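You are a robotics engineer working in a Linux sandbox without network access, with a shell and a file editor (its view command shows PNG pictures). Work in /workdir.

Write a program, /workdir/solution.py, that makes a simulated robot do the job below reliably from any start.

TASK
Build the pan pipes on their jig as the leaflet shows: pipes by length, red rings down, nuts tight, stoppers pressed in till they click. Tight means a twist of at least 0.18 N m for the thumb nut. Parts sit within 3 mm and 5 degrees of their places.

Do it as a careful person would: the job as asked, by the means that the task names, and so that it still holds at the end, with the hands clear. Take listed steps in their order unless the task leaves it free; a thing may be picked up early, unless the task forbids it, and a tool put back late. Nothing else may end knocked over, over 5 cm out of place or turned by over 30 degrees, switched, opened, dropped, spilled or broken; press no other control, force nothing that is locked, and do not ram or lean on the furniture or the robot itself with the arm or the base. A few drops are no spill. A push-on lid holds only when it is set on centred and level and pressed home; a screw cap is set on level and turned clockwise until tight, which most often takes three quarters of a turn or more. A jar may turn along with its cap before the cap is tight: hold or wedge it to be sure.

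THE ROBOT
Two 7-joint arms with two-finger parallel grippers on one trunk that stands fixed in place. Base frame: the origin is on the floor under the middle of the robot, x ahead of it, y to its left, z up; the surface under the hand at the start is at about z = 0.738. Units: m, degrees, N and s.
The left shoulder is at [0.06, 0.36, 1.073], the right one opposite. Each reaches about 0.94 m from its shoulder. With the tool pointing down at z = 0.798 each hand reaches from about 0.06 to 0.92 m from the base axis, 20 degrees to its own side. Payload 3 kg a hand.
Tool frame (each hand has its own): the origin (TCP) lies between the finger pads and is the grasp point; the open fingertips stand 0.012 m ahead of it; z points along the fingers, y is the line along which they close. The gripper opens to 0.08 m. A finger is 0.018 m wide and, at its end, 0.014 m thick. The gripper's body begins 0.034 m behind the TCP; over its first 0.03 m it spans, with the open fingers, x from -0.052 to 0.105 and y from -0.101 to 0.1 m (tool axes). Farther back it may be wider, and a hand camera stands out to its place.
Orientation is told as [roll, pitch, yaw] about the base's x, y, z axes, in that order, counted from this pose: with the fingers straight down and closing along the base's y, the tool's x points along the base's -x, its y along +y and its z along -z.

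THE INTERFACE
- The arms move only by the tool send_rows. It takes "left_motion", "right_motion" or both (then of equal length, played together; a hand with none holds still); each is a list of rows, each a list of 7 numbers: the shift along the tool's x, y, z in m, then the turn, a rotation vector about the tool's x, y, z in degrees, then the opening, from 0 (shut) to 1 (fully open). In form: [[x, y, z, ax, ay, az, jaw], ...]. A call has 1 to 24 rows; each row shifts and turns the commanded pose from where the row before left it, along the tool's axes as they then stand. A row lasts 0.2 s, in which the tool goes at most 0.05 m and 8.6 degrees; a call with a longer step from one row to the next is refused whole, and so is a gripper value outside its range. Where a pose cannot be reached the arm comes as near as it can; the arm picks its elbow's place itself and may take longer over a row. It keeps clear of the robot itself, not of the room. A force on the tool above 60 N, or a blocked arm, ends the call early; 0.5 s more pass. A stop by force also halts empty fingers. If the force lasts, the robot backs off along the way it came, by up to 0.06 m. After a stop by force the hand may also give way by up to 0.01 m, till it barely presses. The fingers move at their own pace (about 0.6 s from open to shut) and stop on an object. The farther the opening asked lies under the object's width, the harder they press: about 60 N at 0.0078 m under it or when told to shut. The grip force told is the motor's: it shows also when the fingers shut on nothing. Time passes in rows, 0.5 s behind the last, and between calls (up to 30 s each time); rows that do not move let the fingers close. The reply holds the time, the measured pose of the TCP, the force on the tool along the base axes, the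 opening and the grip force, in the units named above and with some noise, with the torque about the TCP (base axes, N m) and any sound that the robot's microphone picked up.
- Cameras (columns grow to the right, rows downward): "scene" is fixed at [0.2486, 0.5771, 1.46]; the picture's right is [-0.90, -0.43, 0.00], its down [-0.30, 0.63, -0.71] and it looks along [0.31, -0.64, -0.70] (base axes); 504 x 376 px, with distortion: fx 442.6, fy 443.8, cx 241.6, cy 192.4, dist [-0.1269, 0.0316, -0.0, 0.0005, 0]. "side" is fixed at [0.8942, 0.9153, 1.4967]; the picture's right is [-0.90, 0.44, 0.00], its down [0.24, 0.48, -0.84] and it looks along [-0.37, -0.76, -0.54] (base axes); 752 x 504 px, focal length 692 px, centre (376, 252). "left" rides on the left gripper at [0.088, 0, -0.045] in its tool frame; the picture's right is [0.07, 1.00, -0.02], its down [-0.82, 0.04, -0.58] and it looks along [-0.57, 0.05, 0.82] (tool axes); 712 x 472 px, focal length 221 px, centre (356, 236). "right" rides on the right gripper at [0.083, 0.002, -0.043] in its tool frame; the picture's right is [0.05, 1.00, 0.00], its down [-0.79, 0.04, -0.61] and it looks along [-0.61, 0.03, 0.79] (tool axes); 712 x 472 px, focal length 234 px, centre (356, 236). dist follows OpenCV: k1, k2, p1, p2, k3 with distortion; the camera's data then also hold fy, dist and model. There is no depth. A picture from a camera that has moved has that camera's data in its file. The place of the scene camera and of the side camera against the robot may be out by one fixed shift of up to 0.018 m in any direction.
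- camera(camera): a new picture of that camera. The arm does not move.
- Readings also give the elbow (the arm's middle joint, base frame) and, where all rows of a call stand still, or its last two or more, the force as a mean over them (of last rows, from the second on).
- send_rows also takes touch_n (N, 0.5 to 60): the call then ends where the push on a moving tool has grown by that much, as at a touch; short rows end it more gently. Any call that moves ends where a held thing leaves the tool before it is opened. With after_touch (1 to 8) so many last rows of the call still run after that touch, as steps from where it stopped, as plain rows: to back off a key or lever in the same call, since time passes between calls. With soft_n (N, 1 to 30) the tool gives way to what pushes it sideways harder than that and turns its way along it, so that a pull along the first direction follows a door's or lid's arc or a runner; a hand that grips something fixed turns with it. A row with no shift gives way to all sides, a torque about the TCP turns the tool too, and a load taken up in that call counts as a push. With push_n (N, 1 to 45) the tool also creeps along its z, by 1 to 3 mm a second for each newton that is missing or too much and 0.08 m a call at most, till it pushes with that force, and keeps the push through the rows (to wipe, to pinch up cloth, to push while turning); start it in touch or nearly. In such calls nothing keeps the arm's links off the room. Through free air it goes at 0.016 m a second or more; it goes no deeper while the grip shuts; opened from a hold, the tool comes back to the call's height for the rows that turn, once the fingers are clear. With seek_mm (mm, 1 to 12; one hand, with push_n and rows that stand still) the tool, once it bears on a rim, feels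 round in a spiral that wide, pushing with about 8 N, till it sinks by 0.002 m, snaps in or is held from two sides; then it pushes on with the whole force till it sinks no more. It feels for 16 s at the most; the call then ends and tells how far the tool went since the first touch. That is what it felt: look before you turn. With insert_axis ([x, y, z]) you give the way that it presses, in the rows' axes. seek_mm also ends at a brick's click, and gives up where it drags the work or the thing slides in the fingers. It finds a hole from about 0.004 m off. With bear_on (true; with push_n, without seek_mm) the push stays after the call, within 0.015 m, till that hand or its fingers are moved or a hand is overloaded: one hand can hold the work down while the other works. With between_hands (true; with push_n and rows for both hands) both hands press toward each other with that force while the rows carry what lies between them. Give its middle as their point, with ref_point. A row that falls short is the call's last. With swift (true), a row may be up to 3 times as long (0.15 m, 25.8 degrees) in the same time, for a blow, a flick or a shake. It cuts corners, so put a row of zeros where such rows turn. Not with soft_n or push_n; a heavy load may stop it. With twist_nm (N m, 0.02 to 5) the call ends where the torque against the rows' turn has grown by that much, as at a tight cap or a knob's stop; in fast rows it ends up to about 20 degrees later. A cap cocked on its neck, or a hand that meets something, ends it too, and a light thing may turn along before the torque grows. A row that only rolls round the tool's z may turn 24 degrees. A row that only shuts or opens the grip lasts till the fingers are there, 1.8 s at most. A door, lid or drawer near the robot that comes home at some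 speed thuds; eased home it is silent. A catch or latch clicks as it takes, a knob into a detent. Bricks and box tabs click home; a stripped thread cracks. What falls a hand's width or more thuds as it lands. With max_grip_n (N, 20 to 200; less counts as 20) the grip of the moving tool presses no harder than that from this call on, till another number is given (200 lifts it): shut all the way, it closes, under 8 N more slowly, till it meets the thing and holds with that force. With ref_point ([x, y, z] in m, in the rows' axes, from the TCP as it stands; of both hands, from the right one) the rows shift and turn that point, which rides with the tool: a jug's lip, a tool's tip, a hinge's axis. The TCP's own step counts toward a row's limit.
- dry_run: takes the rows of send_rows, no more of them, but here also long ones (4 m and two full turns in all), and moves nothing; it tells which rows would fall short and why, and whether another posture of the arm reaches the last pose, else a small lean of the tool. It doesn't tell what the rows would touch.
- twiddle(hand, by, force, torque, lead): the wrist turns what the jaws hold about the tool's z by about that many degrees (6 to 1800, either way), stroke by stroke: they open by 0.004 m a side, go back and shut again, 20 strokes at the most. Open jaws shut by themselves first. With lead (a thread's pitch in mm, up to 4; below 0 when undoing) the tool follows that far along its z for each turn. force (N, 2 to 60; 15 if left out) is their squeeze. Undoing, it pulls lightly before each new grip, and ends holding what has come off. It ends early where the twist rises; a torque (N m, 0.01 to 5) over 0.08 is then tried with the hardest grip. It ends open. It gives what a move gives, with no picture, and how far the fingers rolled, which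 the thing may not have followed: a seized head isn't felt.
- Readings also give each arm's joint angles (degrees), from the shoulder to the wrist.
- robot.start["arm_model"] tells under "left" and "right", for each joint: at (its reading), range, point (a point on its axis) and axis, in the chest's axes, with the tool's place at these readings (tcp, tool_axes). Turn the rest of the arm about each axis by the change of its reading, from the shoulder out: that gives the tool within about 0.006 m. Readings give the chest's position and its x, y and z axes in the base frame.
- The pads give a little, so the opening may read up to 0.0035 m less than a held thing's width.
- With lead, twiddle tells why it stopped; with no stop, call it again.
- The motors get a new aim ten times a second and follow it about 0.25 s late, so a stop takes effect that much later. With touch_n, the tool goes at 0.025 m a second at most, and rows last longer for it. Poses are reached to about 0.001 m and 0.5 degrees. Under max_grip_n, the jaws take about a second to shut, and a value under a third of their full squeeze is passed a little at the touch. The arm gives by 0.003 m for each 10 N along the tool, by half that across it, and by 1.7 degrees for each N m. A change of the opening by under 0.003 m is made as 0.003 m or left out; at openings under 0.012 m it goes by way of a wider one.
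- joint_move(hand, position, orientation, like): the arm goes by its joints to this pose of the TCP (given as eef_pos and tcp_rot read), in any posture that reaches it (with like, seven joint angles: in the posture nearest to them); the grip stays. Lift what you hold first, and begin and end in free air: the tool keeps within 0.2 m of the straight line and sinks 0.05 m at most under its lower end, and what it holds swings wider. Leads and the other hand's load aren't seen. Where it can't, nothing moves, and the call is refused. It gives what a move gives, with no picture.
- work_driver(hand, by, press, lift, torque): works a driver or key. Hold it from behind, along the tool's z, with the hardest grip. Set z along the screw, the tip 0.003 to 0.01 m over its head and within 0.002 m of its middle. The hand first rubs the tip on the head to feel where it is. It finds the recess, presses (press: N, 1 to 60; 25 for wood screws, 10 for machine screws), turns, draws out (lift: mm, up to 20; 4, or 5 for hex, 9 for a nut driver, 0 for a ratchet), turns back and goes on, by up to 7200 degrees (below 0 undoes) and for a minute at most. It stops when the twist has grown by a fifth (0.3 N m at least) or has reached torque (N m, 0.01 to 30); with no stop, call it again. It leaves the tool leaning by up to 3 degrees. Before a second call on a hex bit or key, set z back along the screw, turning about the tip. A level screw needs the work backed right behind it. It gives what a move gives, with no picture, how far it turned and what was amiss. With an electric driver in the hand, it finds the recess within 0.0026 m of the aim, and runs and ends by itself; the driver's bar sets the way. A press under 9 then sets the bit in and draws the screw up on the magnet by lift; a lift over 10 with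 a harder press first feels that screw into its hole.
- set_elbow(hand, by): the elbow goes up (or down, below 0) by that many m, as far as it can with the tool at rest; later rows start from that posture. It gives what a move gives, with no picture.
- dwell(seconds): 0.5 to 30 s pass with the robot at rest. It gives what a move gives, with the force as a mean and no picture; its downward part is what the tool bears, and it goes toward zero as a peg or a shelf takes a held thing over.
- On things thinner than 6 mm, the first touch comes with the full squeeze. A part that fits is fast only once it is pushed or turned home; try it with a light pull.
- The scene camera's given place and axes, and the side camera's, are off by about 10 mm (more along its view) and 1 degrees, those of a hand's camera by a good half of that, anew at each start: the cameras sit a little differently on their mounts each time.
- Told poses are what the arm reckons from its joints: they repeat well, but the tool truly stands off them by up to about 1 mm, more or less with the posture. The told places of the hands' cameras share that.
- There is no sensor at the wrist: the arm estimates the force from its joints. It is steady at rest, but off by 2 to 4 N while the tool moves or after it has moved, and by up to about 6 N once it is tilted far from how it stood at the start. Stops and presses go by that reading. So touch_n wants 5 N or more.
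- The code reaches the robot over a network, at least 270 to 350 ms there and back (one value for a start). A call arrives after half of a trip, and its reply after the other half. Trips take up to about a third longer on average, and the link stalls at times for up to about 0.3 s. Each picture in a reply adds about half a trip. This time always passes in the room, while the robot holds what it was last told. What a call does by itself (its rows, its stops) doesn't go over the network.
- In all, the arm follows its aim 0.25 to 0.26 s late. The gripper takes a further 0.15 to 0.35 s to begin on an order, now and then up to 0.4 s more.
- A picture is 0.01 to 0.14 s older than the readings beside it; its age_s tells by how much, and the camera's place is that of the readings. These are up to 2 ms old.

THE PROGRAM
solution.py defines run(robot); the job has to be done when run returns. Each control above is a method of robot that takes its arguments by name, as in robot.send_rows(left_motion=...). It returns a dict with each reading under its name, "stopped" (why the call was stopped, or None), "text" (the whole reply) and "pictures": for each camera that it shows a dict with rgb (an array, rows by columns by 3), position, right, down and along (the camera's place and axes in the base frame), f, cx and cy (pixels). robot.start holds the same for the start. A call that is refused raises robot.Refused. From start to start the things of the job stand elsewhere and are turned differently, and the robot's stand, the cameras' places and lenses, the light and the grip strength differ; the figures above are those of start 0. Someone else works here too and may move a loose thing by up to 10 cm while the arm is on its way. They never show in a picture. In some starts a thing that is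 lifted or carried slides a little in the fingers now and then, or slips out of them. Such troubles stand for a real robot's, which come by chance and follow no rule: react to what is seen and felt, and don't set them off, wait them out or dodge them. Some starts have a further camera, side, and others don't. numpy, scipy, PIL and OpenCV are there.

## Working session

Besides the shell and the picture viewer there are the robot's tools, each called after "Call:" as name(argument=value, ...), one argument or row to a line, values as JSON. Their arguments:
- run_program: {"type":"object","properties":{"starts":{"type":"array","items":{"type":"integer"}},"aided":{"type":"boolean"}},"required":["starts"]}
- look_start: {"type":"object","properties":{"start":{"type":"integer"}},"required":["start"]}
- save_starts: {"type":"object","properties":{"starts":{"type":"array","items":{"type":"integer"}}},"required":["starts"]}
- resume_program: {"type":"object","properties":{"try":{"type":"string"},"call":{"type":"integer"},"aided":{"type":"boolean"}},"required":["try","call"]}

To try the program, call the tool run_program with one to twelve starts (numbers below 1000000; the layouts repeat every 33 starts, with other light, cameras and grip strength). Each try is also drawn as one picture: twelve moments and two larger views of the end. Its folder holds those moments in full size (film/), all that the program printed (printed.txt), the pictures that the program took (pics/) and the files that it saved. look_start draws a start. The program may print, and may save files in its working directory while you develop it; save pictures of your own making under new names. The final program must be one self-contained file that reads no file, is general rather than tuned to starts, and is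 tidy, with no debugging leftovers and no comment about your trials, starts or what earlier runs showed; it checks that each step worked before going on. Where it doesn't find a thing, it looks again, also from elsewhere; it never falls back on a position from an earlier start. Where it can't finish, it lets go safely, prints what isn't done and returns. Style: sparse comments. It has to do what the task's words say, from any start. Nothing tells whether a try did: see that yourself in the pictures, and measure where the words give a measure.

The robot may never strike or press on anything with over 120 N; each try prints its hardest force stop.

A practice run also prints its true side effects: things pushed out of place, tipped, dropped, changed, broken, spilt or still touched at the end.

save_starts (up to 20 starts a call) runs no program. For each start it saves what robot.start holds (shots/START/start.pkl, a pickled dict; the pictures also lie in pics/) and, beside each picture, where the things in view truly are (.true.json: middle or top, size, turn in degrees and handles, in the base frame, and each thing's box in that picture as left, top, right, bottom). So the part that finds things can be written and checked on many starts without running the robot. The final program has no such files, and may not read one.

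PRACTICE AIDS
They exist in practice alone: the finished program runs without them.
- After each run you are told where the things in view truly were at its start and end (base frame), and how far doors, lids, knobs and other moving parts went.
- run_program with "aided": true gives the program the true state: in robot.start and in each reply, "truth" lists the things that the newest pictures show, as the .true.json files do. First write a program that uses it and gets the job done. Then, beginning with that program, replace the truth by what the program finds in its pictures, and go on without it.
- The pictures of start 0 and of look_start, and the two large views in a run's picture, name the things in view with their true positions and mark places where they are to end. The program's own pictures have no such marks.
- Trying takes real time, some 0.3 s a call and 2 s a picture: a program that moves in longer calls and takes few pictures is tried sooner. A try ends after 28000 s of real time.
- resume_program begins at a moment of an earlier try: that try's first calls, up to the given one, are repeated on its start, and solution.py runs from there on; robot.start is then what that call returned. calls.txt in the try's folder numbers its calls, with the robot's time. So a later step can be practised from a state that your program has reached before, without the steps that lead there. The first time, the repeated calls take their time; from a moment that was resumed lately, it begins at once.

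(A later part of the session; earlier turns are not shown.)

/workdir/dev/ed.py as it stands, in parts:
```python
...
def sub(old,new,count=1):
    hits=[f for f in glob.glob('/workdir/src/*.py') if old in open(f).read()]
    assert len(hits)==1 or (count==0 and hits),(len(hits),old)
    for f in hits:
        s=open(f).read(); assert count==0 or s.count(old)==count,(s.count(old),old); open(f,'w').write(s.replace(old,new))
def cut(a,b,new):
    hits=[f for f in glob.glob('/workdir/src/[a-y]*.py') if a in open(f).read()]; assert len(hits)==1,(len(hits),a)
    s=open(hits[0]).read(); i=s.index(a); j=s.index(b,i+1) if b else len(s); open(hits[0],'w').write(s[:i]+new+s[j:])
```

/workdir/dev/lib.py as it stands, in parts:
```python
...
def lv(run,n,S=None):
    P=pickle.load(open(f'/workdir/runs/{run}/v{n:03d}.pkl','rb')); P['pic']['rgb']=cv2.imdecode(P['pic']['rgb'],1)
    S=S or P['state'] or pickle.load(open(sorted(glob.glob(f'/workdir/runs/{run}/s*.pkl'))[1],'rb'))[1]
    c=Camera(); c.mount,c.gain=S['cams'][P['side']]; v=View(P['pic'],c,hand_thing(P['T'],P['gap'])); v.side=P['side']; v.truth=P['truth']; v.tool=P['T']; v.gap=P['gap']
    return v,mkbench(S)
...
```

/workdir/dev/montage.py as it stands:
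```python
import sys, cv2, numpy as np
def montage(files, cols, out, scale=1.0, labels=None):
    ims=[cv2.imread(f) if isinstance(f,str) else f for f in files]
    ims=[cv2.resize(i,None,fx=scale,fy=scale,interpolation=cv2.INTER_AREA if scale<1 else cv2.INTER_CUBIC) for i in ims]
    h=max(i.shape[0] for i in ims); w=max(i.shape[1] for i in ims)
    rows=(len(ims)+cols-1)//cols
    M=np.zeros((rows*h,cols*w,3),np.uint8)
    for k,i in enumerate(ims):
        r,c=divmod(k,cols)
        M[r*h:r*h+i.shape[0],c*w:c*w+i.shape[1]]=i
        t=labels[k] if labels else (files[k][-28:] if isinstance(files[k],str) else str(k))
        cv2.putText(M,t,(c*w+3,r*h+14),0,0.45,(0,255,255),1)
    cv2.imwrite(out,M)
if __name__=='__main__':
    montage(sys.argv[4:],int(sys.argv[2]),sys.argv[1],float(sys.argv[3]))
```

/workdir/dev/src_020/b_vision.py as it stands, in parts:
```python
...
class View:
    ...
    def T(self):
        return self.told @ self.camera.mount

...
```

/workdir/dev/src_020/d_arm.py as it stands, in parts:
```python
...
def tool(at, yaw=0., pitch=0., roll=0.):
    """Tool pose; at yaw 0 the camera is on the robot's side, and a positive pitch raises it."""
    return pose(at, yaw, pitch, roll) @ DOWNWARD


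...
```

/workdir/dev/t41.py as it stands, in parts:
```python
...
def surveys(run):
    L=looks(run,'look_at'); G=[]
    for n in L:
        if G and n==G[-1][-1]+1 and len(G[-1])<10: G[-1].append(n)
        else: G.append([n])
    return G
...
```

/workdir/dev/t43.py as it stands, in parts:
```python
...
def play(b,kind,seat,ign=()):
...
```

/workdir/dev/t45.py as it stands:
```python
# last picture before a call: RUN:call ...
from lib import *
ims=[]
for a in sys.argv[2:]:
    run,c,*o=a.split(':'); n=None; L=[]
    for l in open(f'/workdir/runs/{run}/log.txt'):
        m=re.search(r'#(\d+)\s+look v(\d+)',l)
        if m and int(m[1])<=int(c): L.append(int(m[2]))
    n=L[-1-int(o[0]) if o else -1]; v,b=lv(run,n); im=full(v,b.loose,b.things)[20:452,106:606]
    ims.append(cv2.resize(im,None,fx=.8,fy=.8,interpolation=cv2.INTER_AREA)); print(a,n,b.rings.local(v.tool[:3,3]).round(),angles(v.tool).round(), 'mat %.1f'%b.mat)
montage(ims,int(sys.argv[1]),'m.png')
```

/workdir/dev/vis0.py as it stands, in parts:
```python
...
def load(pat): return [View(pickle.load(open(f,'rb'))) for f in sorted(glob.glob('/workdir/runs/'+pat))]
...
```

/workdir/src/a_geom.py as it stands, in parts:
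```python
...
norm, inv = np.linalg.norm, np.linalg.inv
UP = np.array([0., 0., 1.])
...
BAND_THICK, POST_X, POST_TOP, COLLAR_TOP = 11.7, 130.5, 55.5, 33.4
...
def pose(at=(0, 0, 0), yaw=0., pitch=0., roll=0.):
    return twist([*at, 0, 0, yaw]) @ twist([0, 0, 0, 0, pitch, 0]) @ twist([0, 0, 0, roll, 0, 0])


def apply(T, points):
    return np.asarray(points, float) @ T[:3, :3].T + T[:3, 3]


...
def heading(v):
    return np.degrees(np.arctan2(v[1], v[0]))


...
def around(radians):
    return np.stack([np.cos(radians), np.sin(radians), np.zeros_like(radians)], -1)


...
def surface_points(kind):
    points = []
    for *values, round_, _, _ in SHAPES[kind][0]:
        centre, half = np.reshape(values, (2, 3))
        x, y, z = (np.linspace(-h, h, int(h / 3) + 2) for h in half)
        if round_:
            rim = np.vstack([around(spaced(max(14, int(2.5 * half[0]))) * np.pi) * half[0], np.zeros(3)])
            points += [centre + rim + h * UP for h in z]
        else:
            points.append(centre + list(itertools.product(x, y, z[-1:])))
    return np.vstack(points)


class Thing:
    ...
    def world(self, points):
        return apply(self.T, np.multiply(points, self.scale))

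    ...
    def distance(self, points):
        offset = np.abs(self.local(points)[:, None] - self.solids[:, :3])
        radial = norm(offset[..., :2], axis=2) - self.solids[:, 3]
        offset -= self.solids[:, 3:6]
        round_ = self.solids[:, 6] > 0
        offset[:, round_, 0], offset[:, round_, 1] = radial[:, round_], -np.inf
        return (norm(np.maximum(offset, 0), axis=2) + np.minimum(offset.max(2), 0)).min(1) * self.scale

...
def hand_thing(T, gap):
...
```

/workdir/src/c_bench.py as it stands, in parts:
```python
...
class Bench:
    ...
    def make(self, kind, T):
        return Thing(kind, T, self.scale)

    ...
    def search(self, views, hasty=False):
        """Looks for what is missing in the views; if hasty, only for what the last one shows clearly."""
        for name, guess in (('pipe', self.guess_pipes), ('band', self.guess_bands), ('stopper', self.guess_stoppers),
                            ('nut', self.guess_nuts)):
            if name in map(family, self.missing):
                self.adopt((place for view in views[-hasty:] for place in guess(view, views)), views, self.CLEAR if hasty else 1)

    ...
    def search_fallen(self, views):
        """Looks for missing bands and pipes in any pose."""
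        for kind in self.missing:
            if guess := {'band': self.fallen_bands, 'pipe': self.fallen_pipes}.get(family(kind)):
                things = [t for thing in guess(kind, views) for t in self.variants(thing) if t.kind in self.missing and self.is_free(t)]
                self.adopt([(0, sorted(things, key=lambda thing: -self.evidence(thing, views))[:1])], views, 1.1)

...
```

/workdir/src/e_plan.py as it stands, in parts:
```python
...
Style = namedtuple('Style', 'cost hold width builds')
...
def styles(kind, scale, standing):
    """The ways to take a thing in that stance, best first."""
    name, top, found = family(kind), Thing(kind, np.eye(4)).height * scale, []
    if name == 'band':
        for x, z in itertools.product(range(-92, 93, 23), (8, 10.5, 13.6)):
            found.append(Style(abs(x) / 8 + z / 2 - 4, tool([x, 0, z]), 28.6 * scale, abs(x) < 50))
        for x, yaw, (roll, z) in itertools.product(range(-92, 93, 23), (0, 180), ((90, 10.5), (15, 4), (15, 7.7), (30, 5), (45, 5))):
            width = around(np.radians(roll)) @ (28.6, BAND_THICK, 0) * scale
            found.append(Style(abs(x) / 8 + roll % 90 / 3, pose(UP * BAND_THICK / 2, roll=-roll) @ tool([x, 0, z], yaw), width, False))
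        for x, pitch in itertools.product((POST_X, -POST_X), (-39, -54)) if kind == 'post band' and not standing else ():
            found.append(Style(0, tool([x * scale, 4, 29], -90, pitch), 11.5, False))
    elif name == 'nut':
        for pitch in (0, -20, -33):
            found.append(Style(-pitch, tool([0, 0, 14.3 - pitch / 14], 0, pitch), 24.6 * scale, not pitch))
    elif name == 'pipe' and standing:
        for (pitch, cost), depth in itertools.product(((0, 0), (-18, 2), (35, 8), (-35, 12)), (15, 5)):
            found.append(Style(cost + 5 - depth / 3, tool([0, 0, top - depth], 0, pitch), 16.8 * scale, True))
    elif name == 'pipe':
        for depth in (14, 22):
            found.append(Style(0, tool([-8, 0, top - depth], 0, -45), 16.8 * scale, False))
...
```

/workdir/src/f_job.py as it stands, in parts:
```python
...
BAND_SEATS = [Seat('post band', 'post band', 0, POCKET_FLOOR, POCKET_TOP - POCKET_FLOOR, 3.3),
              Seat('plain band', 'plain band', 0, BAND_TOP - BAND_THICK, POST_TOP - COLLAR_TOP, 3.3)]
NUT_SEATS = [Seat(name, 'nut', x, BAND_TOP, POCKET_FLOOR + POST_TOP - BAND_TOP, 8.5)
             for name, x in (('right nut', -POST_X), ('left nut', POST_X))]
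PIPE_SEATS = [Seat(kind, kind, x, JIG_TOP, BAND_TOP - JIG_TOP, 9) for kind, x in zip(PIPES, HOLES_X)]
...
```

```bash
cd /workdir/dev; export OMP_NUM_THREADS=1; python3 t45.py 2 024_start9:222 024_start16:66 024_start5:110 024_start3:66 024_start0:64 024_start13:200; ./lg 024_start9 50 222 | grep -v "look\|descend\|fold\|SWING" | cut -c1-200 | head -60
```

```text
024_start9:222 40 [-163.   75.   46.] [-93.  -0.   0.] mat 755.2
024_start16:66 19 [-69. -22.  69.] [82.  0.  0.] mat 739.9
024_start5:110 28 [-206. -105.  271.] [-0. 30. -0.] mat 755.7
024_start3:66 19 [101.  56. 264.] [-0. 30.  0.] mat 752.9
024_start0:64 18 [145.  75.  47.] [83. -0. -0.] mat 748.2
024_start13:200 47 [ -81. -119.  167.] [155.  -0.  -0.] mat 746.5
 133.8 #51 reached True [-0.31 -0.59 0.55 0. 0.1 0.16]
 137.4 #53 picked gap 28.4 of 29.0
 137.4 #55 DROP post band [8.0, -2.0, 72.0]
 144.8 #56 TROUBLE Slip('the post band slipped out of the fingers') 
 165.2 #66 search [] missing ['post band']
 169.5 #69 search [] missing ['post band']
 174.2 #72 search [] missing ['post band']
 178.8 #75 search [] missing ['post band']
 178.8 #75 FOUND post band [-5, -38, 27] yaw -5 tilt 75
 178.8 #75 search [] missing []
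 178.8 #75 PLAN 17s ('left', 'plain band', 1, 'cost 10', 'at', [-163.0, 83.0, 12.0], '[451.1 -182.6 774.8 | -92.2 -0.1 0.0]', 'open 41.0', 'rest', '[460.5 -182.7 776.4 | -93.7 0.0 0.0]')
 220.1 #81 MISSED [451.1 -182.6 889.8 | -92.2 -0.1 0.0] [450.6 -183.8 892.8 | -92.1 -0.2 0.0] [ 26.9 37.4 31.7 98.3 -24. 51. -23.5] : 0.08 right_grasp_force: 0.1 right_joint angles: [-17.3, -50.6, -0.
 230.4 #88 reached True [ 1.19 -0.07 1.19 -0. -0.24 0.03]
 234.3 #90 picked gap 28.1 of 29.0
 244.4 #95 PLAN 11s ('left', 'plain band', 1, 'cost 8', 'at', [-163.0, 74.0, 13.0], '[460.5 -182.7 776.4 | -93.7 0.0 0.0]', 'open 41.0', 'rest', '[460.5 -182.7 776.4 | -93.7 0.0 0.0]')
 268.7 #104 reached True [-1.14 -0.12 -0.35 -0. -0.11 0.07]
 272.2 #106 picked gap 28.1 of 29.0
 282.4 #111 PLAN 17s ('left', 'plain band', 1, 'cost 8', 'at', [-163.0, 74.0, 13.0], '[460.5 -182.7 776.4 | -93.7 0.0 0.0]', 'open 41.0', 'rest', '[460.5 -182.7 776.4 | -93.7 0.0 0.0]')
 307.4 #120 reached True [ 0.42 0.41 -0.26 -0. -0.1 0.03]
 311.0 #122 picked gap 28.1 of 29.0
 321.2 #127 PLAN 11s ('left', 'plain band', 1, 'cost 8', 'at', [-163.0, 74.0, 13.0], '[460.5 -182.7 776.4 | -93.7 0.0 0.0]', 'open 41.0', 'rest', '[460.5 -182.7 776.4 | -93.7 0.0 0.0]')
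 345.4 #136 reached True [-0.33 -0.46 0.16 0. -0.24 0. ]
 348.8 #138 picked gap 28.1 of 29.0
 358.9 #143 PLAN 11s ('left', 'plain band', 1, 'cost 8', 'at', [-163.0, 74.0, 13.0], '[460.5 -182.7 776.4 | -93.7 0.0 0.0]', 'open 41.0', 'rest', '[460.5 -182.7 776.4 | -93.7 0.0 0.0]')
 383.0 #152 reached True [ 0.84 -0.11 0.29 0. -0.23 0.05]
 386.4 #154 picked gap 28.1 of 29.0
 396.3 #159 PLAN 11s ('left', 'plain band', 1, 'cost 8', 'at', [-163.0, 74.0, 13.0], '[460.5 -182.7 776.4 | -93.7 0.0 0.0]', 'open 41.0', 'rest', '[460.5 -182.7 776.4 | -93.7 0.0 0.0]')
 420.6 #168 reached True [ 0.3 0.83 -0.24 -0. -0.1 -0.05]
 424.1 #170 picked gap 28.1 of 29.0
 434.6 #175 PLAN 11s ('left', 'plain band', 1, 'cost 8', 'at', [-163.0, 74.0, 13.0], '[460.5 -182.7 776.4 | -93.7 0.0 0.0]', 'open 41.0', 'rest', '[460.5 -182.7 776.4 | -93.7 0.0 0.0]')
 458.4 #184 reached True [ 0.5 -0.57 -0.26 -0. -0.12 -0.07]
 462.0 #186 picked gap 28.1 of 29.0
 472.0 #191 PLAN 11s ('left', 'plain band', 1, 'cost 8', 'at', [-163.0, 74.0, 13.0], '[460.5 -182.7 776.4 | -93.7 0.0 0.0]', 'open 41.0', 'rest', '[460.5 -182.7 776.4 | -93.7 0.0 0.0]')
 496.4 #200 reached True [ 0.13 -0.99 -0.27 -0. -0.1 0.45]
 500.1 #202 picked gap 28.1 of 29.0
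 510.4 #207 PLAN 11s ('left', 'plain band', 1, 'cost 8', 'at', [-163.0, 74.0, 13.0], '[460.5 -182.7 776.4 | -93.7 0.0 0.0]', 'open 41.0', 'rest', '[460.5 -182.7 776.4 | -93.7 0.0 0.0]')
 534.2 #216 reached True [-0.04 -0.06 -0.28 -0. -0.06 0.45]
 537.6 #218 TROUBLE Slip('the plain band slipped out of the fingers') 
```

View /workdir/dev/m.png

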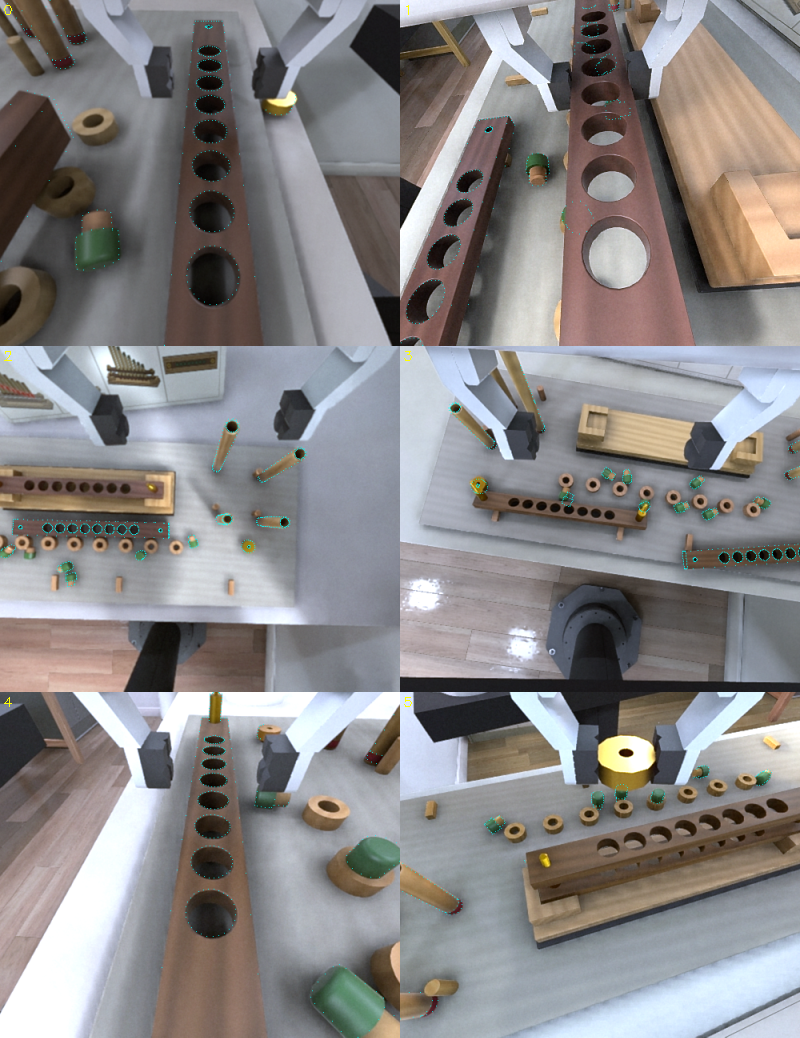

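```bash
cd /workdir/dev; export OMP_NUM_THREADS=1; W=230 ./lg 024_start0 70 135 a | grep -v "search \[\]\|fold" | cut -c1-190 | head -75; python3 t45.py 3 024_start0:78 024_start0:84 024_start0:95 024_start0:101 024_start0:112 024_start0:150
```

```text
 168.8 #70 . l 10 [ 630.6 178.4 1018.5] [-0.4, 29.8, -0.1] F [1.1, -1.2, -0.3] Tz -0.03 gap 80.0 0.0 
 168.8 #70 MISSED [630.7 180.5 1016.4 | 0.0 30.0 0.0] [630.6 178.4 1018.5 | -0.4 29.8 -0.1] [-2.9 32.7 23.9 80.5 -2.7 97.4 20.6] right_grasp_force: 7.3 right_joint angles: [-17.2, -50.3, -0.
 168.8 #71 look v021 left look_at
 173.9 #73 . l 12 [ 483.5 268. 1016.4] [0.1, 29.8, -0.1] F [1.8, -0.5, -1.1] Tz 0.06 gap 80.0 0.1 
 173.9 #74 look v022 left look_at
 173.9 #74 FOUND post band [109, 6, 16] yaw -3 tilt 86
 173.9 #74 PLAN 1s ('left', 'post band', 0, 'cost 20', 'at', [109.0, 6.0, 16.0], '[476.9 30.4 773.4 | -100.5 -0.3 4.4]', 'open 23.4', 'rest', '[458.4 229.6 780.6 | 82.9 0.0 0.0]')
 191.4 #76 . l 23 [476.5 30.6 888. ] [-100.4, -0.2, 4.2] F [1.5, 1.0, -0.7] Tz 0.03 gap 23.7 0.0 
 191.4 #77 look v023 left observe
 194.9 #79 . l 8 [476.9 29.9 798.8] [-100.4, -0.2, 4.2] F [0.7, -0.1, -1.3] Tz 0.07 gap 23.7 0.1 
 194.9 #80 look v024 left observe
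 197.0 #81 . l 4 [476.9 28.6 794.4] [-100.5, 0.1, 2.4] F [1.5, 0.5, -1.3] Tz 0.0 gap 23.7 0.1 
 198.1 #82 . l 1 [476.7 29.6 793.9] [-100.5, 0.1, 2.4] F [1.7, 0.5, -1.3] Tz -0.02 gap 23.7 0.0 
 201.6 #83 . l 13 {'touch_n': 6} [477.4 28.4 773.5] [-100.5, 0.0, 2.5] F [2.2, -1.0, 2.8] Tz 0.04 gap 23.7 0.0 
 201.6 #83 descend left 0.5 off [ 0.5 -0.63]
 201.6 #83 reached True [-1.25 0.35 -0.02 2.03 -0.1 0.49]
 203.7 #84 . l 3 {'max_grip_n': 50} [476.8 29.9 771.9] [-100.4, 0.4, 2.4] F [0.3, 1.3, 1.6] Tz 0.05 gap 10.9 41.3 
 205.3 #85 . l 4 [476.8 29.4 797.3] [-100.5, 0.2, 2.3] F [0.7, 1.0, -3.3] Tz -0.04 gap 10.9 41.2 
 205.3 #85 picked gap 10.9 of 11.4
 211.4 #87 . l 24 [459.8 211.8 832. ] [66.7, -0.1, 0.4] F [-0.2, -0.1, -1.4] Tz -0.01 gap 10.9 41.5 
 213.5 #88 . l 6 [458.2 229.9 811.8] [82.8, -0.1, -0.1] F [0.6, 0.5, -2.4] Tz 0.07 gap 10.9 41.7 
 217.6 #89 . l 16 {'touch_n': 6} [458.3 229.6 778.6] [82.7, 0.2, -0.1] F [-0.1, 0.7, 1.3] Tz -0.08 gap 11.1 41.5 
 217.6 #89 descend left -2.0 off [-0.14 -0. ]
 219.2 #90 . l 2 [458.4 229.4 777.6] [82.7, 0.1, -0.1] F [0.4, -0.4, -1.7] Tz 0.03 gap 17.9 0.0 
 221.1 #91 . l 5 [458.3 229.6 810. ] [82.7, 0.1, -0.1] F [1.6, -0.5, -1.7] Tz -0.07 gap 17.9 0.0 
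 221.1 #91 PLAN 1s ('right', 'post band', 0, 'cost 15', 'at', [169.0, 99.0, 22.0], '[411.3 37.7 774.1 | 172.9 51.0 0.0]', 'open 23.5', 'rest', '[430.1 35.4 788.5 | 172.9 -24.0 0.0]')
 227.6 #93 . l 24 [ 469.4 169.6 1108.1] [0.1, 0.2, 0.0] F [0.5, 1.3, -1.0] Tz 0.02 gap 17.9 0.0 
 230.1 #94 . l 0 {'hand': 'left', 'position': [0.335, 0.45, 1.108191829174051], 'orientation': [0.0, 0.0, 0.0], 'like': [-18, -50, 0, 156, 0, 75, -18]} [ 334.6 450.1 1108.4] [0.0, -0.2, -0.2
 236.1 #96 . r 24 [ 411.2 37.7 1108.6] [172.7, 50.9, -0.2] F [-0.8, -1.8, -3.1] Tz 0.23 gap 24.1 0.1 
 239.1 #97 . r 11 [411.8 38.1 889.4] [172.6, 51.0, -0.2] F [0.3, -1.7, -0.6] Tz 0.2 gap 24.1 0.0 
 239.1 #98 look v025 right observe
 239.1 #98 GONE [('stopper', [59.0, 29.0, 8.0]), ('stopper', [176.0, 34.0, 8.0])]
 239.1 #98 FOUND stopper [61, 48, 8] yaw 34 tilt 93
 239.1 #98 FOUND stopper [202, 97, 8] yaw -123 tilt 93
 239.1 #98 search [('stopper', 0, [61.0, 48.0, 8.0]), ('stopper', 0, [202.0, 97.0, 8.0])] missing []
 239.1 #98 reached False [-1.45 1.33 1.11 -0.95 0.22 -0.25]
 239.1 #98 PLAN 14s ('right', 'stopper', 0, 'cost 25', 'at', [202.0, 97.0, 8.0], '[435.1 193.2 762.0 | 79.5 0.0 0.0]', 'open 37.3', 'rest', '[446.9 -114.5 762.1 | -157.1 0.0 0.0]')
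 257.1 #100 . r 18 [434.9 193.7 877.8] [79.6, -0.1, 0.2] F [-0.1, -2.3, 0.9] Tz 0.09 gap 37.1 0.0 
 257.1 #100 SWING -28 [ 22. 42. 39. 98. -32. 52. -5.]
 257.1 #101 look v026 right observe
 260.7 #103 . r 8 [436.1 197. 795. ] [79.6, -0.3, -0.5] F [0.0, -1.1, 13.2] Tz 0.09 gap 37.1 0.2 
 260.7 #103 MISSED [434.5 194.6 788.0 | 79.3 0.0 0.0] [436.1 197.0 795.0 | 79.6 -0.3 -0.5] [ 26.7 50. 33.5 95.8 -37. 45.2 -2.1] p_force: 0.2 right_joint angles: [26.7, 50.0, 33.5, 95.8, -37.
 260.7 #103 SWING -29 [ 27. 50. 34. 96. -37. 45. -2.]
 260.7 #104 look v027 right observe
 263.0 #105 . r 4 [436. 197. 794.6] [79.6, -0.3, -1.3] F [-1.6, -2.5, 33.9] Tz 0.11 gap 37.1 0.1 
 263.0 #105 TROUBLE Trouble('the right arm fell short') 
 264.6 #106 . r 4 [436. 197. 794.6] [79.6, -0.3, -1.3] F [-1.5, -2.5, 33.7] Tz 0.13 gap 37.1 0.0 
 266.2 #107 . r 4 [434.3 192.7 807.1] [79.5, 0.3, 0.5] F [-1.3, -1.5, -1.6] Tz -0.05 gap 37.1 0.0 
 266.2 #107 MISSED [436.0 197.0 824.6 | 79.6 -0.3 -1.3] [434.3 192.7 807.1 | 79.5 0.3 0.5] [ 25.6 48.5 34.5 96.7 -35.3 46.7 -3.3] 371 right_grasp_force: 0.0 right_joint angles: [25.6, 48.5, 
 267.8 #108 . l 4 [ 334.8 449.8 1108.1] [0.0, -0.1, -0.1] F [1.4, 0.2, -2.0] Tz -0.07 gap 17.9 0.0 
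 273.8 #110 . r 24 [ 468.5 -142.1 1108.2] [6.3, -0.2, 0.2] F [-0.1, -1.8, 0.3] Tz 0.01 gap 37.1 0.1 
 275.7 #111 . r 5 [ 470.8 -169.4 1108.4] [0.1, 0.0, 0.0] F [-0.2, 1.4, 0.6] Tz -0.06 gap 37.1 0.0 
 277.8 #112 . r 0 {'hand': 'right', 'position': [0.335, -0.45, 1.108191829174051], 'orientation': [0.0, 0.0, 0.0], 'like': [-18, -50, 0, 156, 0, 75, -18]} [ 335. -450.2 1107.8] [-0.2, -0.1, 
 277.8 #112 PLAN 12s ('left', 'stopper', 0, 'cost 27', 'at', [203.0, 97.0, 8.0], '[434.8 194.8 761.4 | -100.1 0.0 0.0]', 'open 37.3', 'rest', '[446.9 -114.5 762.1 | 22.9 0.0 0.0]')
 295.8 #114 . l 24 [434.9 195.4 898.7] [-100.1, 0.0, -0.1] F [0.3, -0.3, -1.2] Tz 0.05 gap 37.1 0.1 
 297.2 #115 . l 3 [434.8 195.3 875.7] [-100.0, 0.0, 0.0] F [0.3, -0.1, -0.4] Tz 0.02 gap 37.1 0.1 
 297.2 #116 look v028 left observe
 300.9 #118 . l 8 [437.7 194.3 795.3] [-100.0, -0.1, 1.1] F [-1.6, 1.6, 21.1] Tz 0.04 gap 36.8 0.0 
 300.9 #118 MISSED [435.3 193.8 787.4 | -100.1 0.0 0.0] [437.7 194.3 795.3 | -100.0 -0.1 1.1] [ 20.9 14.5 2.1 153.3 -3.3 11.1 -73.8] rce: 0.1 right_joint angles: [-17.6, -50.4, -0.5, 155.9, 
 300.9 #119 look v029 left observe
 303.2 #120 . l 4 [438.2 194.2 795.2] [-100.7, 0.0, 1.6] F [-2.0, 10.2, 47.1] Tz 0.27 gap 36.7 0.0 
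 303.2 #120 TROUBLE Trouble('the left arm fell short') 
 305.6 #121 . r 4 [ 334.4 -449.8 1108.2] [-0.2, -0.1, -0.1] F [0.8, -1.4, -0.1] Tz 0.0 gap 37.1 0.1 
 307.2 #122 . l 4 [438.2 194.2 795.2] [-100.7, 0.0, 1.6] F [-2.0, 10.2, 47.2] Tz 0.26 gap 36.7 0.2 
 308.9 #123 . l 4 [433.9 193.4 805.1] [-101.4, 0.3, -1.1] F [2.0, 0.3, -2.6] Tz -0.14 gap 37.1 0.1 
 308.9 #123 MISSED [438.2 194.2 825.2 | -100.7 0.0 1.6] [433.9 193.4 805.1 | -101.4 0.3 -1.1] [ 20. 12.3 3.4 153. -2.9 15.9 -75.2] 1 right_grasp_force: 0.0 right_joint angles: [-17.5, -50.2,
 314.8 #125 . l 24 [ 468.4 173.2 1107.8] [-7.6, 0.3, -0.4] F [0.0, -0.6, -0.8] Tz 0.04 gap 37.1 0.0 thud 
 316.2 #126 . l 3 [ 470.8 170.8 1108.1] [0.1, 0.0, -0.3] F [0.2, 0.7, -0.7] Tz 0.0 gap 37.1 0.0 
 318.3 #127 . l 0 {'hand': 'left', 'position': [0.335, 0.45, 1.108191829174051], 'orientation': [0.0, 0.0, 0.0], 'like': [-18, -50, 0, 156, 0, 75, -18]} [ 334.7 449.8 1108.2] [0.0, 0.0, -0.2
 323.0 #129 . r 17 [ 544.7 -356.3 1016.1] [0.4, 30.1, 0.2] F [-0.7, -0.9, 0.8] Tz 0.05 gap 79.8 0.2 
 323.0 #130 look v030 right look_at
 327.7 #132 . r 11 [ 395.1 -289.4 1016.3] [0.3, 30.1, 0.2] F [0.9, 0.1, -0.3] Tz 0.0 gap 79.8 0.0 
 327.7 #133 look v031 right look_at
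 331.6 #135 . r 11 [ 557.6 -240. 1016.6] [0.3, 30.1, 0.2] F [0.3, 0.1, 0.4] Tz 0.0 gap 79.8 0.0 
024_start0:78 23 [ 40.  33. 143.] [-100.   -0.    4.] mat 748.2
024_start0:84 24 [39. 33. 52.] [-100.   -0.    4.] mat 748.2
024_start0:95 24 [39. 33. 52.] [-100.   -0.    4.] mat 748.2
024_start0:101 26 [201.  96. 133.] [80. -0.  0.] mat 748.2
024_start0:112 27 [204.  95.  48.] [80. -0. -0.] mat 748.2
024_start0:150 36 [ 84.  77. 276.] [ 0. 30.  0.] mat 748.2
```

View /workdir/dev/m.png

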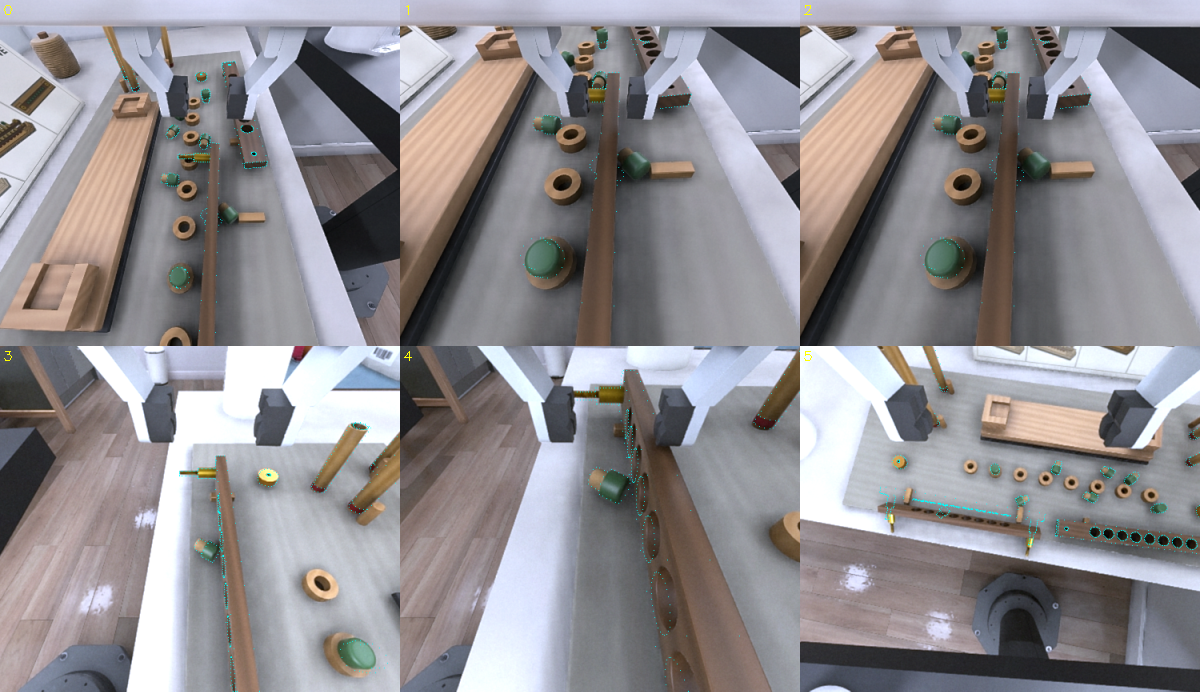

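```bash
cd /workdir/dev; export OMP_NUM_THREADS=1; cp -r ../src src_024; cat lib.py | head -60; cat t41.py; cat t8.py; cat ed.py
cat > t46.py <<'E'
from lib import *
import collections
C=collections.Counter()
for run in sorted(os.listdir('/workdir/runs')):
    if run<'018': continue
    for l in open(f'/workdir/runs/{run}/log.txt'):
        if 'PLAN' in l and "'post band'" in l and 'build' in l:
            n=int(last); v,b=lv(run,n); t=[x for x in b.loose if x.kind=='post band']
            m=re.search(r"'\[([-\d. ]+)\| ([-\d. ]+)\]'",l); T=tool(list(map(float,m[1].split())),*map(float,m[2].split()))
            at=b.rings.world(eval(re.search(r"'at', (\[.*?\])",l)[1])) if b else None
            if at is not None: C[tuple((apply(inv(T),at)[[0,2]]/[23,1]).round())]+=1
        m=re.search(r'look v(\d+)',l)
        if m: last=int(m[1])+1
print(C)
E
python3 t46.py
```

```text
import glob,pickle,time,sys,os
sys.path.insert(0,'/workdir/dev')
exec('\n\n'.join(open(f).read() for f in sorted(glob.glob('/workdir/src/[a-y]_*.py'))))
from montage import montage
np.set_printoptions(precision=2,suppress=True,linewidth=170)
_FLIP=np.diag([-1.,1,-1,1])
def mkcam(cal=None):
    c=Camera()
    if cal is not None: c.mount=twist(np.r_[cal[:3]*1000,np.degrees(cal[3:6])])
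    return c
def loadv(pat,cams):
    V=[]
    for f in sorted(glob.glob('/workdir/runs/'+pat)):
        P=pickle.load(open(f,'rb')); h='left' if '_left_' in f else 'right'; r=P['readings']
        T=pose(np.array(r[h+'_eef_pos'])*1000,*r[h+'_tcp_rot'][::-1])@_FLIP
        v=View(P,cams[h],hand_thing(T,r[h+'_finger_gap']*1000)); v.side=h; v.name=os.path.basename(f)[:-4]; v.truth=P.get('truth'); V.append(v)
    return V
def bgr(a): return np.ascontiguousarray(np.clip(a,0,255).astype(np.uint8)[...,::-1])
def draw(v,things,scene=(),k=3,m=25,crop=True,size=None):
    g=v.camera.gain if v.camera.gain is not None else 1.2
    uv=np.vstack([Trace([t],v,list(scene)+list(things)).uv for t in things]+[np.zeros((0,2))])
    if size and len(uv): k=float(np.clip(size/(np.ptp(uv,axis=0).max()+14),.3,8)); m=int(7*k)
    im=cv2.resize(bgr(v.rgb*g*1.1),None,fx=k,fy=k,interpolation=cv2.INTER_CUBIC); uv=(uv+.5)*k-.5
    for u in uv: cv2.circle(im,tuple(int(round(x)) for x in u),1 if k>1.5 else 0,(255,255,0),-1)
    if crop and len(uv):
        lo=np.maximum(uv.min(0).astype(int)-m,0); hi=uv.max(0).astype(int)+m; im=im[lo[1]:hi[1],lo[0]:hi[0]]
    elif crop: im=cv2.resize(im,(150,100))
    return cv2.rotate(im,cv2.ROTATE_180)
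CAL5=pickle.load(open('/workdir/dev/cal5.pkl','rb')); FR=pickle.load(open('/workdir/dev/frames.pkl','rb'))
STARTS=[1,3,4,7,8,14,17,18,33,36,43,67]
def load5(st):
    cams={h:mkcam(CAL5[st,h]) for h in('left','right')}
    V=loadv(f'005_start{st}/p*.pkl',cams); c,u,s=FR[st]
    rings=Thing('rings',pose(np.array(c)*1000-[0,0,10.2*s],heading(u)),s)
    for h in cams:
        g=rings.world([(x,y,0) for x in range(-200,201,10) for y in range(-50,51,10)])
        cams[h].gain=128/np.median(np.vstack([sample(v.rgb,v.project(g[v.shows(g)])) for v in V if v.side==h and 'cal' in v.name]),0)
    return V,rings
def load0(pat):
    cams={h:mkcam(np.load(f'/workdir/dev/cal0_{h}.npy')) for h in('left','right')}
    C=loadv('004_start0/p0[01][02]*cal.pkl',cams)
    rings=Thing('rings',pose([603.2,-24.1,747.7],82.78)@pose([0,100,0]),.975)
    for h in cams:
        g=rings.world([(x,y,0) for x in range(-200,201,10) for y in range(-50,51,10)])
        cams[h].gain=128/np.median(np.vstack([sample(v.rgb,v.project(g[v.shows(g)])) for v in C if v.side==h]),0)
    return loadv(pat,cams),rings
def drawm(v,things,scene=(),size=300):
    T=Trace(list(things),v,scene); uv=T.uv
    w=T.weight; T.weight=np.eye(len(uv)); sc=T.match()[0]
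    k=float(np.clip(size/(np.ptp(uv,axis=0).max()+10),.3,10)); m=int(5*k)
    lo=np.maximum(uv.min(0).astype(int)-5,0); hi=uv.max(0).astype(int)+6
    im=cv2.resize(bgr(v.rgb*v.camera.gain*1.2)[lo[1]:hi[1],lo[0]:hi[0]],None,fx=k,fy=k,interpolation=cv2.INTER_CUBIC)
    for u,s in zip((uv-lo+.5)*k-.5,sc): cv2.circle(im,tuple(int(round(x)) for x in u),1,(255,255,0) if s>.5 else (0,255,255) if s>.25 else (255,0,255),-1)
    return cv2.rotate(im,cv2.ROTATE_180)
def mkbench(S):
    b=Bench(Thing('rings',*S['rings'])); b.built,b.loose,b.held=([b.make(*x) for x in S[k]] for k in('built','loose','held')); b.jig=b.built[0]; return b
def lv(run,n,S=None):
    P=pickle.load(open(f'/workdir/runs/{run}/v{n:03d}.pkl','rb')); P['pic']['rgb']=cv2.imdecode(P['pic']['rgb'],1)
    S=S or P['state'] or pickle.load(open(sorted(glob.glob(f'/workdir/runs/{run}/s*.pkl'))[1],'rb'))[1]
    c=Camera(); c.mount,c.gain=S['cams'][P['side']]; v=View(P['pic'],c,hand_thing(P['T'],P['gap'])); v.side=P['side']; v.truth=P['truth']; v.tool=P['T']; v.gap=P['gap']
# search on recorded surveys: RUN [which survey]
from lib import *
cv2.setNumThreads(1)
def surveys(run):
    L=looks(run,'look_at'); G=[]
    for n in L:
        if G and n==G[-1][-1]+1 and len(G[-1])<10: G[-1].append(n)
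        else: G.append([n])
    return G
def lost_before(run,n):
    for l in open(f'/workdir/runs/{run}/log.txt'):
        if ' . ' in l: last=l
        if 'slipped' in l: hit=last
        if f'look v{n:03d}' in l: break
    a=re.findall(r'\[([^\]]*)\]',hit); p=[float(x) for x in a[0].split()]; y=float(a[1].split(',')[0])
    return pose(p,y)
br=Bench.best_reading
def dbg(s,r,v):
    c,t=br(s,r,v)
    if c>.8 and VERB: print('   ',t.kind,'%.2f'%c,'ev %.0f'%s.evidence(t,v),s.rings.local(t.middle).round(),Rotation.from_matrix((inv(s.rings.T)@t.T)[:3,:3]).as_euler('ZYX',degrees=True).round())
    return c,t
Bench.best_reading=dbg; VERB=1
import warnings; warnings.simplefilter('ignore')
if __name__=='__main__':
  ims=[]
  for a in sys.argv[1:]:
    run,k=a.split(':'); G=surveys(run)[int(k)]; V=[lv(run,n)[0] for n in G]; b=lv(run,G[0])[1]; print(run,G,b.missing)
    old=list(b.loose); t=time.time(); b.search_fallen(V[:4]); b.search(V); new=[x for x in b.loose if x not in old]; print('  %.0fs'%(time.time()-t),b.missing)
    for x in new: ims+=[draw(v,[x],b.things,size=330) for v in b.best_views(x,V)]
  if ims: montage(ims,3,'m.png')
from lib import *
cv2.setNumThreads(1)
class R: start={f'{h}_{k}':v for h in('left','right') for k,v in(('eef_pos',[.5,0,1]),('tcp_rot',[0,0,0]),('finger_gap',.08))}
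Arm.manages=lambda s,p:True
def bench(st):
    f=f'/workdir/dev/bench{st}.pkl'
    if not os.path.exists(f):
        V,r=load5(st); fit([r],V[2:9],(1,1,1,0,0,.3,.5)); B=Bench(r); B.search([V[2],V[7],V[8],V[9],V[15],V[16],V[17]])
        pickle.dump((r.T,r.scale,[(t.kind,t.T) for t in B.loose]),open(f,'wb'))
    T,s,L=pickle.load(open(f,'rb')); return T,s,L
def play(T,s,L,M=np.eye(4)):
    B=Bench(Thing('rings',M@T,s)); B.loose=[B.make(k,M@t) for k,t in L]; A=[Arm(R,'right'),Arm(R,'left')]; P=Planner(B,A)
    for a in A: a.aim=parking(B.rings,a)
    J=B.jig.T; steps=[('post band',[0,0,32]),('plain band',[0,0,65.7]),('nut',[-130.7,0,77.4]),('nut',[130.7,0,77.4])]+[(k,[x,0,20.7]) for k,x in zip(PIPES,HOLES_X)]+[('stopper',[x,0,20.7+l-SHANK]) for l,x in zip(PIPES.values(),HOLES_X)]
    out=[]
    for i,(k,at) in enumerate(steps):
        seat=J@pose(np.array(at)*s); ign=[B.built[i-7]] if k=="stopper" else [B.built[1]] if k=="nut" else []; t0=time.time(); txt=''
        for n in range(5):
            m=P.plan(k,seat,*ign)
            if not m: txt+='NONE'; th=[t for t in B.loose if t.kind==k][0]; B.loose.remove(th); th.T=seat; B.built.append(th); break
            a=m.arm; a.aim=shifted(m.thing.T@m.hold,30*UP); B.loose.remove(m.thing); a.load=m.thing; a.grasp=inv(m.hold)
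            try: nr=len(P.room(a).way_to(shifted(m.goal,UP*(66 if k in PIPES and m.rest is None else 30)),m.opening))
            except Trouble:
                nr=-1; r=P.room(a); g=shifted(m.goal,UP*(66 if k in PIPES and m.rest is None else 30)); print('  NR',a.side,a.aim[:3,3],angles(a.aim),g[:3,3],angles(g),a.posture([a.aim,g])[0],list(r.gaps([a.aim,g],m.opening,r.points)))
                for h in ():
                    Q=between(at_level(a.aim,max(a.aim[2,3],g[2,3])+h),shifted(g,UP*h)); print('    ',a.posture(Q)[0].round(),np.round(list(r.gaps(Q,m.opening,r.points))))
            a.load=None; a.aim=m.goal; y,p,_=angles(m.goal)
            txt+=(m.thing.kind+':' if m.thing.kind!=k else '')+'%s%.0f/%.0f c%.0f'%(a.side[0].upper(),y,p,m.cost)+(' NOROUTE' if nr<0 else '')+('>' if m.rest is not None else '')
            if m.rest is None: m.thing.T=seat; B.built.append(m.thing); break
            m.thing.T=m.rest; B.loose.append(m.thing)
        out.append(txt+(' %.0fs'%(time.time()-t0) if time.time()-t0>4 else ''))
    return out
if __name__=='__main__':
  for st in map(int,sys.argv[1:]):
    T,s,L=bench(st); o=play(T,s,L); print(st,T[:2,3].round(),'rests',sum(x.count('>') for x in o),[(i,x) for i,x in enumerate(o) if 'NO' in x or max(map(int,re.findall(r' c(\d+)',x)))>22],flush=True)
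import glob
def sub(old,new,count=1):
    hits=[f for f in glob.glob('/workdir/src/*.py') if old in open(f).read()]
    assert len(hits)==1 or (count==0 and hits),(len(hits),old)
    for f in hits:
        s=open(f).read(); assert count==0 or s.count(old)==count,(s.count(old),old); open(f,'w').write(s.replace(old,new))
def cut(a,b,new):
    hits=[f for f in glob.glob('/workdir/src/[a-y]*.py') if a in open(f).read()]; assert len(hits)==1,(len(hits),a)
    s=open(hits[0]).read(); i=s.index(a); j=s.index(b,i+1) if b else len(s); open(hits[0],'w').write(s[:i]+new+s[j:])
Counter({(np.float64(-0.0), np.float64(-17.0)): 8, (np.float64(0.0), np.float64(-14.0)): 7, (np.float64(0.0), np.float64(-15.0)): 4, (np.float64(0.0), np.float64(-13.0)): 4, (np.float64(-0.0), np.float64(-19.0)): 3, (np.float64(1.0), np.float64(-17.0)): 2, (np.float64(1.0), np.float64(-14.0)): 2, (np.float64(0.0), np.float64(-18.0)): 2, (np.float64(-1.0), np.float64(-14.0)): 1, (np.float64(-1.0), np.float64(-19.0)): 1, (np.float64(2.0), np.float64(-17.0)): 1, (np.float64(-1.0), np.float64(-13.0)): 1, (np.float64(-0.0), np.float64(-16.0)): 1, (np.float64(1.0), np.float64(-18.0)): 1})
```

```bash
cd /workdir/dev; export OMP_NUM_THREADS=1; python3 - <<'E'
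from ed import *
sub("points.append(centre + list(itertools.product(x, y, z[-1:])))","points.append(centre + list(itertools.product(x, y, z[[0, -1] if 'band' in kind else [-1]])))")
cut("        for x, z in itertools.product(range(-92, 93, 23), (8, 10.5, 13.6)):","    elif name == 'nut':",
"""        for x, z in itertools.product(range(-135, 136, 5), (8, 10.5, 13.6)):
            found.append(Style(abs(x) / 8 + z / 2 - 4, tool([x, 0, z]), 28.6 * scale, abs(x) < 50))
        for x, yaw, (roll, z) in itertools.product(range(-105, 106, 15), (0, 180), ((90, 10.5), (15, 4), (15, 7.7), (30, 5), (45, 5))):
            width = around(np.radians(roll)) @ (28.6, BAND_THICK, 0) * scale
            found.append(Style(abs(x) / 8 + roll % 90 / 3, pose(UP * BAND_THICK / 2, roll=-roll) @ tool([x, 0, z], yaw), width, False))
        if kind == 'post band':
            tips = np.array([(x, 0, POST_TOP) for x in (POST_X, -POST_X)]) * scale
            found = [style for style in found if hand_thing(style.hold, style.width).distance(tips).min() > 1]
            found += [Style(10, tool([x, -pitch / 12, 29], -90, pitch), 11.5, False) for x in tips[:, 0] for pitch in (0, -20, -39, -54)]
""")
E
cat > t47.py <<'E'
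# dry play from the state at a recorded call: RUN:call:seatname
from t43 import *
S2={s.name:s for s in BAND_SEATS+NUT_SEATS+PIPE_SEATS}
def state(run,c):
    n=None; found=[]
    for l in open(f'/workdir/runs/{run}/log.txt'):
        m=re.search(r'#(\d+)\s+look v(\d+)',l)
        if m and int(m[1])<=c: n=int(m[2])
    return n
if __name__=='__main__':
  for a in sys.argv[1:]:
    run,k,name=a.split(':'); f=f'/tmp/b_{run}_{k}.pkl'; G=surveys(run)[int(k)]; b=lv(run,G[0])[1]
    if not os.path.exists(f):
        V=[lv(run,n)[0] for n in G]
        for i in range(len(V)): b.search(V[:i+1],True)
        b.search_fallen(V[:4]); b.search_fallen(V); b.search(V); pickle.dump([(t.kind,t.T) for t in b.loose],open(f,'wb'))
    b.loose=[b.make(*x) for x in pickle.load(open(f,'rb'))]; s=S2[name]; print(a,b.missing,b.rings.T[:3,3])
    play(b,s.kind,pose(b.jig.world([s.x,0,s.z]),heading(b.jig.T[:3,0])),b.built[1:2] if s.kind=='nut' else ())
E
(python3 t47.py "024_start9:0:post band" "024_start16:0:post band" "024_start5:0:plain band" "024_start13:1:right nut" > /tmp/a.txt 2>&1 &  python3 t47.py "024_start3:0:post band" "024_start0:0:post band"  "020_start5:1:post band" "019_start7:0:post band" > /tmp/b.txt 2>&1; wait); cat /tmp/a.txt /tmp/b.txt
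```

```text
024_start9:0:post band [] [546.01 -22.97 755.16]
  29s left plain band c10 ([-163.0, 83.0, 19.0], [-92.0, -0.0, 0.0]) w29 -> ([-163.0, 74.0, 21.0], [-94.0, 0.0, 0.0]) 
  28s left plain band c10 ([-163.0, 74.0, 21.0], [-94.0, 0.0, 0.0]) w29 -> ([-163.0, 74.0, 21.0], [-94.0, 0.0, 0.0]) 
  28s left plain band c10 ([-163.0, 74.0, 21.0], [-94.0, 0.0, 0.0]) w29 -> ([-163.0, 74.0, 21.0], [-94.0, 0.0, 0.0]) 
  28s left plain band c10 ([-163.0, 74.0, 21.0], [-94.0, 0.0, 0.0]) w29 -> ([-163.0, 74.0, 21.0], [-94.0, 0.0, 0.0]) 
  28s left plain band c10 ([-163.0, 74.0, 21.0], [-94.0, 0.0, 0.0]) w29 -> ([-163.0, 74.0, 21.0], [-94.0, 0.0, 0.0]) 
  28s left plain band c10 ([-163.0, 74.0, 21.0], [-94.0, 0.0, 0.0]) w29 -> ([-163.0, 74.0, 21.0], [-94.0, 0.0, 0.0]) 
024_start16:0:post band [] [ 598.08 -163.98  739.93]
  1s right post band c14 ([-171.0, -41.0, 28.0], [-8.0, -0.0, 0.0]) w12 -> ([34.0, 65.0, 36.0], [-8.0, 0.0, 0.0]) 
  0s right post band c9 ([164.0, 65.0, 18.0], [82.0, 0.0, 0.0]) w29 -> ([-1.0, -102.0, 42.0], [82.0, 0.0, 0.0]) build
024_start5:0:plain band ['stopper'] [561.    17.84 755.68]
  NONE 10s
024_start13:1:right nut [] [ 609.59 -193.84  746.46]
  0s right nut c6 ([297.0, 26.0, 14.0], [0.0, 0.0, 0.0]) w26 -> ([-131.0, -103.0, 91.0], [155.0, 0.0, 0.0]) build
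024_start3:0:post band [] [510.51 -90.02 752.91]
  NONE 19s
024_start0:0:post band [] [503.94 -11.83 748.19]
  1s left post band c19 ([80.0, 30.0, 26.0], [-101.0, -0.0, 4.0]) w11 -> ([200.0, 77.0, 33.0], [83.0, 0.0, 0.0]) 
  1s right post band c26 ([39.0, 101.0, 26.0], [173.0, 51.0, 0.0]) w12 -> ([39.0, 82.0, 41.0], [173.0, -24.0, 0.0]) 
  1s right post band c11 ([154.0, 77.0, 22.0], [83.0, 0.0, 0.0]) w28 -> ([-15.0, -102.0, 46.0], [83.0, 0.0, 0.0]) build
020_start5:1:post band [] [561.14  17.67 755.95]
  1s left post band c15 ([270.0, 43.0, 31.0], [-8.0, 20.0, -0.0]) w12 -> ([297.0, 76.0, 37.0], [-4.0, 0.0, 0.0]) 
  1s right post band c9 ([166.0, 76.0, 18.0], [86.0, 0.0, 0.0]) w28 -> ([0.0, -102.0, 42.0], [86.0, 0.0, 0.0]) build
019_start7:0:post band [] [488.54  -6.08 747.48]
  2s right post band c11 ([-43.0, -36.0, 25.0], [91.0, 0.0, -1.0]) w12 -> ([165.0, 75.0, 32.0], [90.0, 0.0, 0.0]) 
  2s right post band c32 ([35.0, 98.0, 26.0], [180.0, 36.0, 0.0]) w12 -> ([35.0, 74.0, 41.0], [180.0, -39.0, 0.0]) 
  0s right post band c9 ([165.0, 70.0, 18.0], [90.0, 0.0, 0.0]) w29 -> ([-0.0, -102.0, 42.0], [90.0, 0.0, 0.0]) build
```

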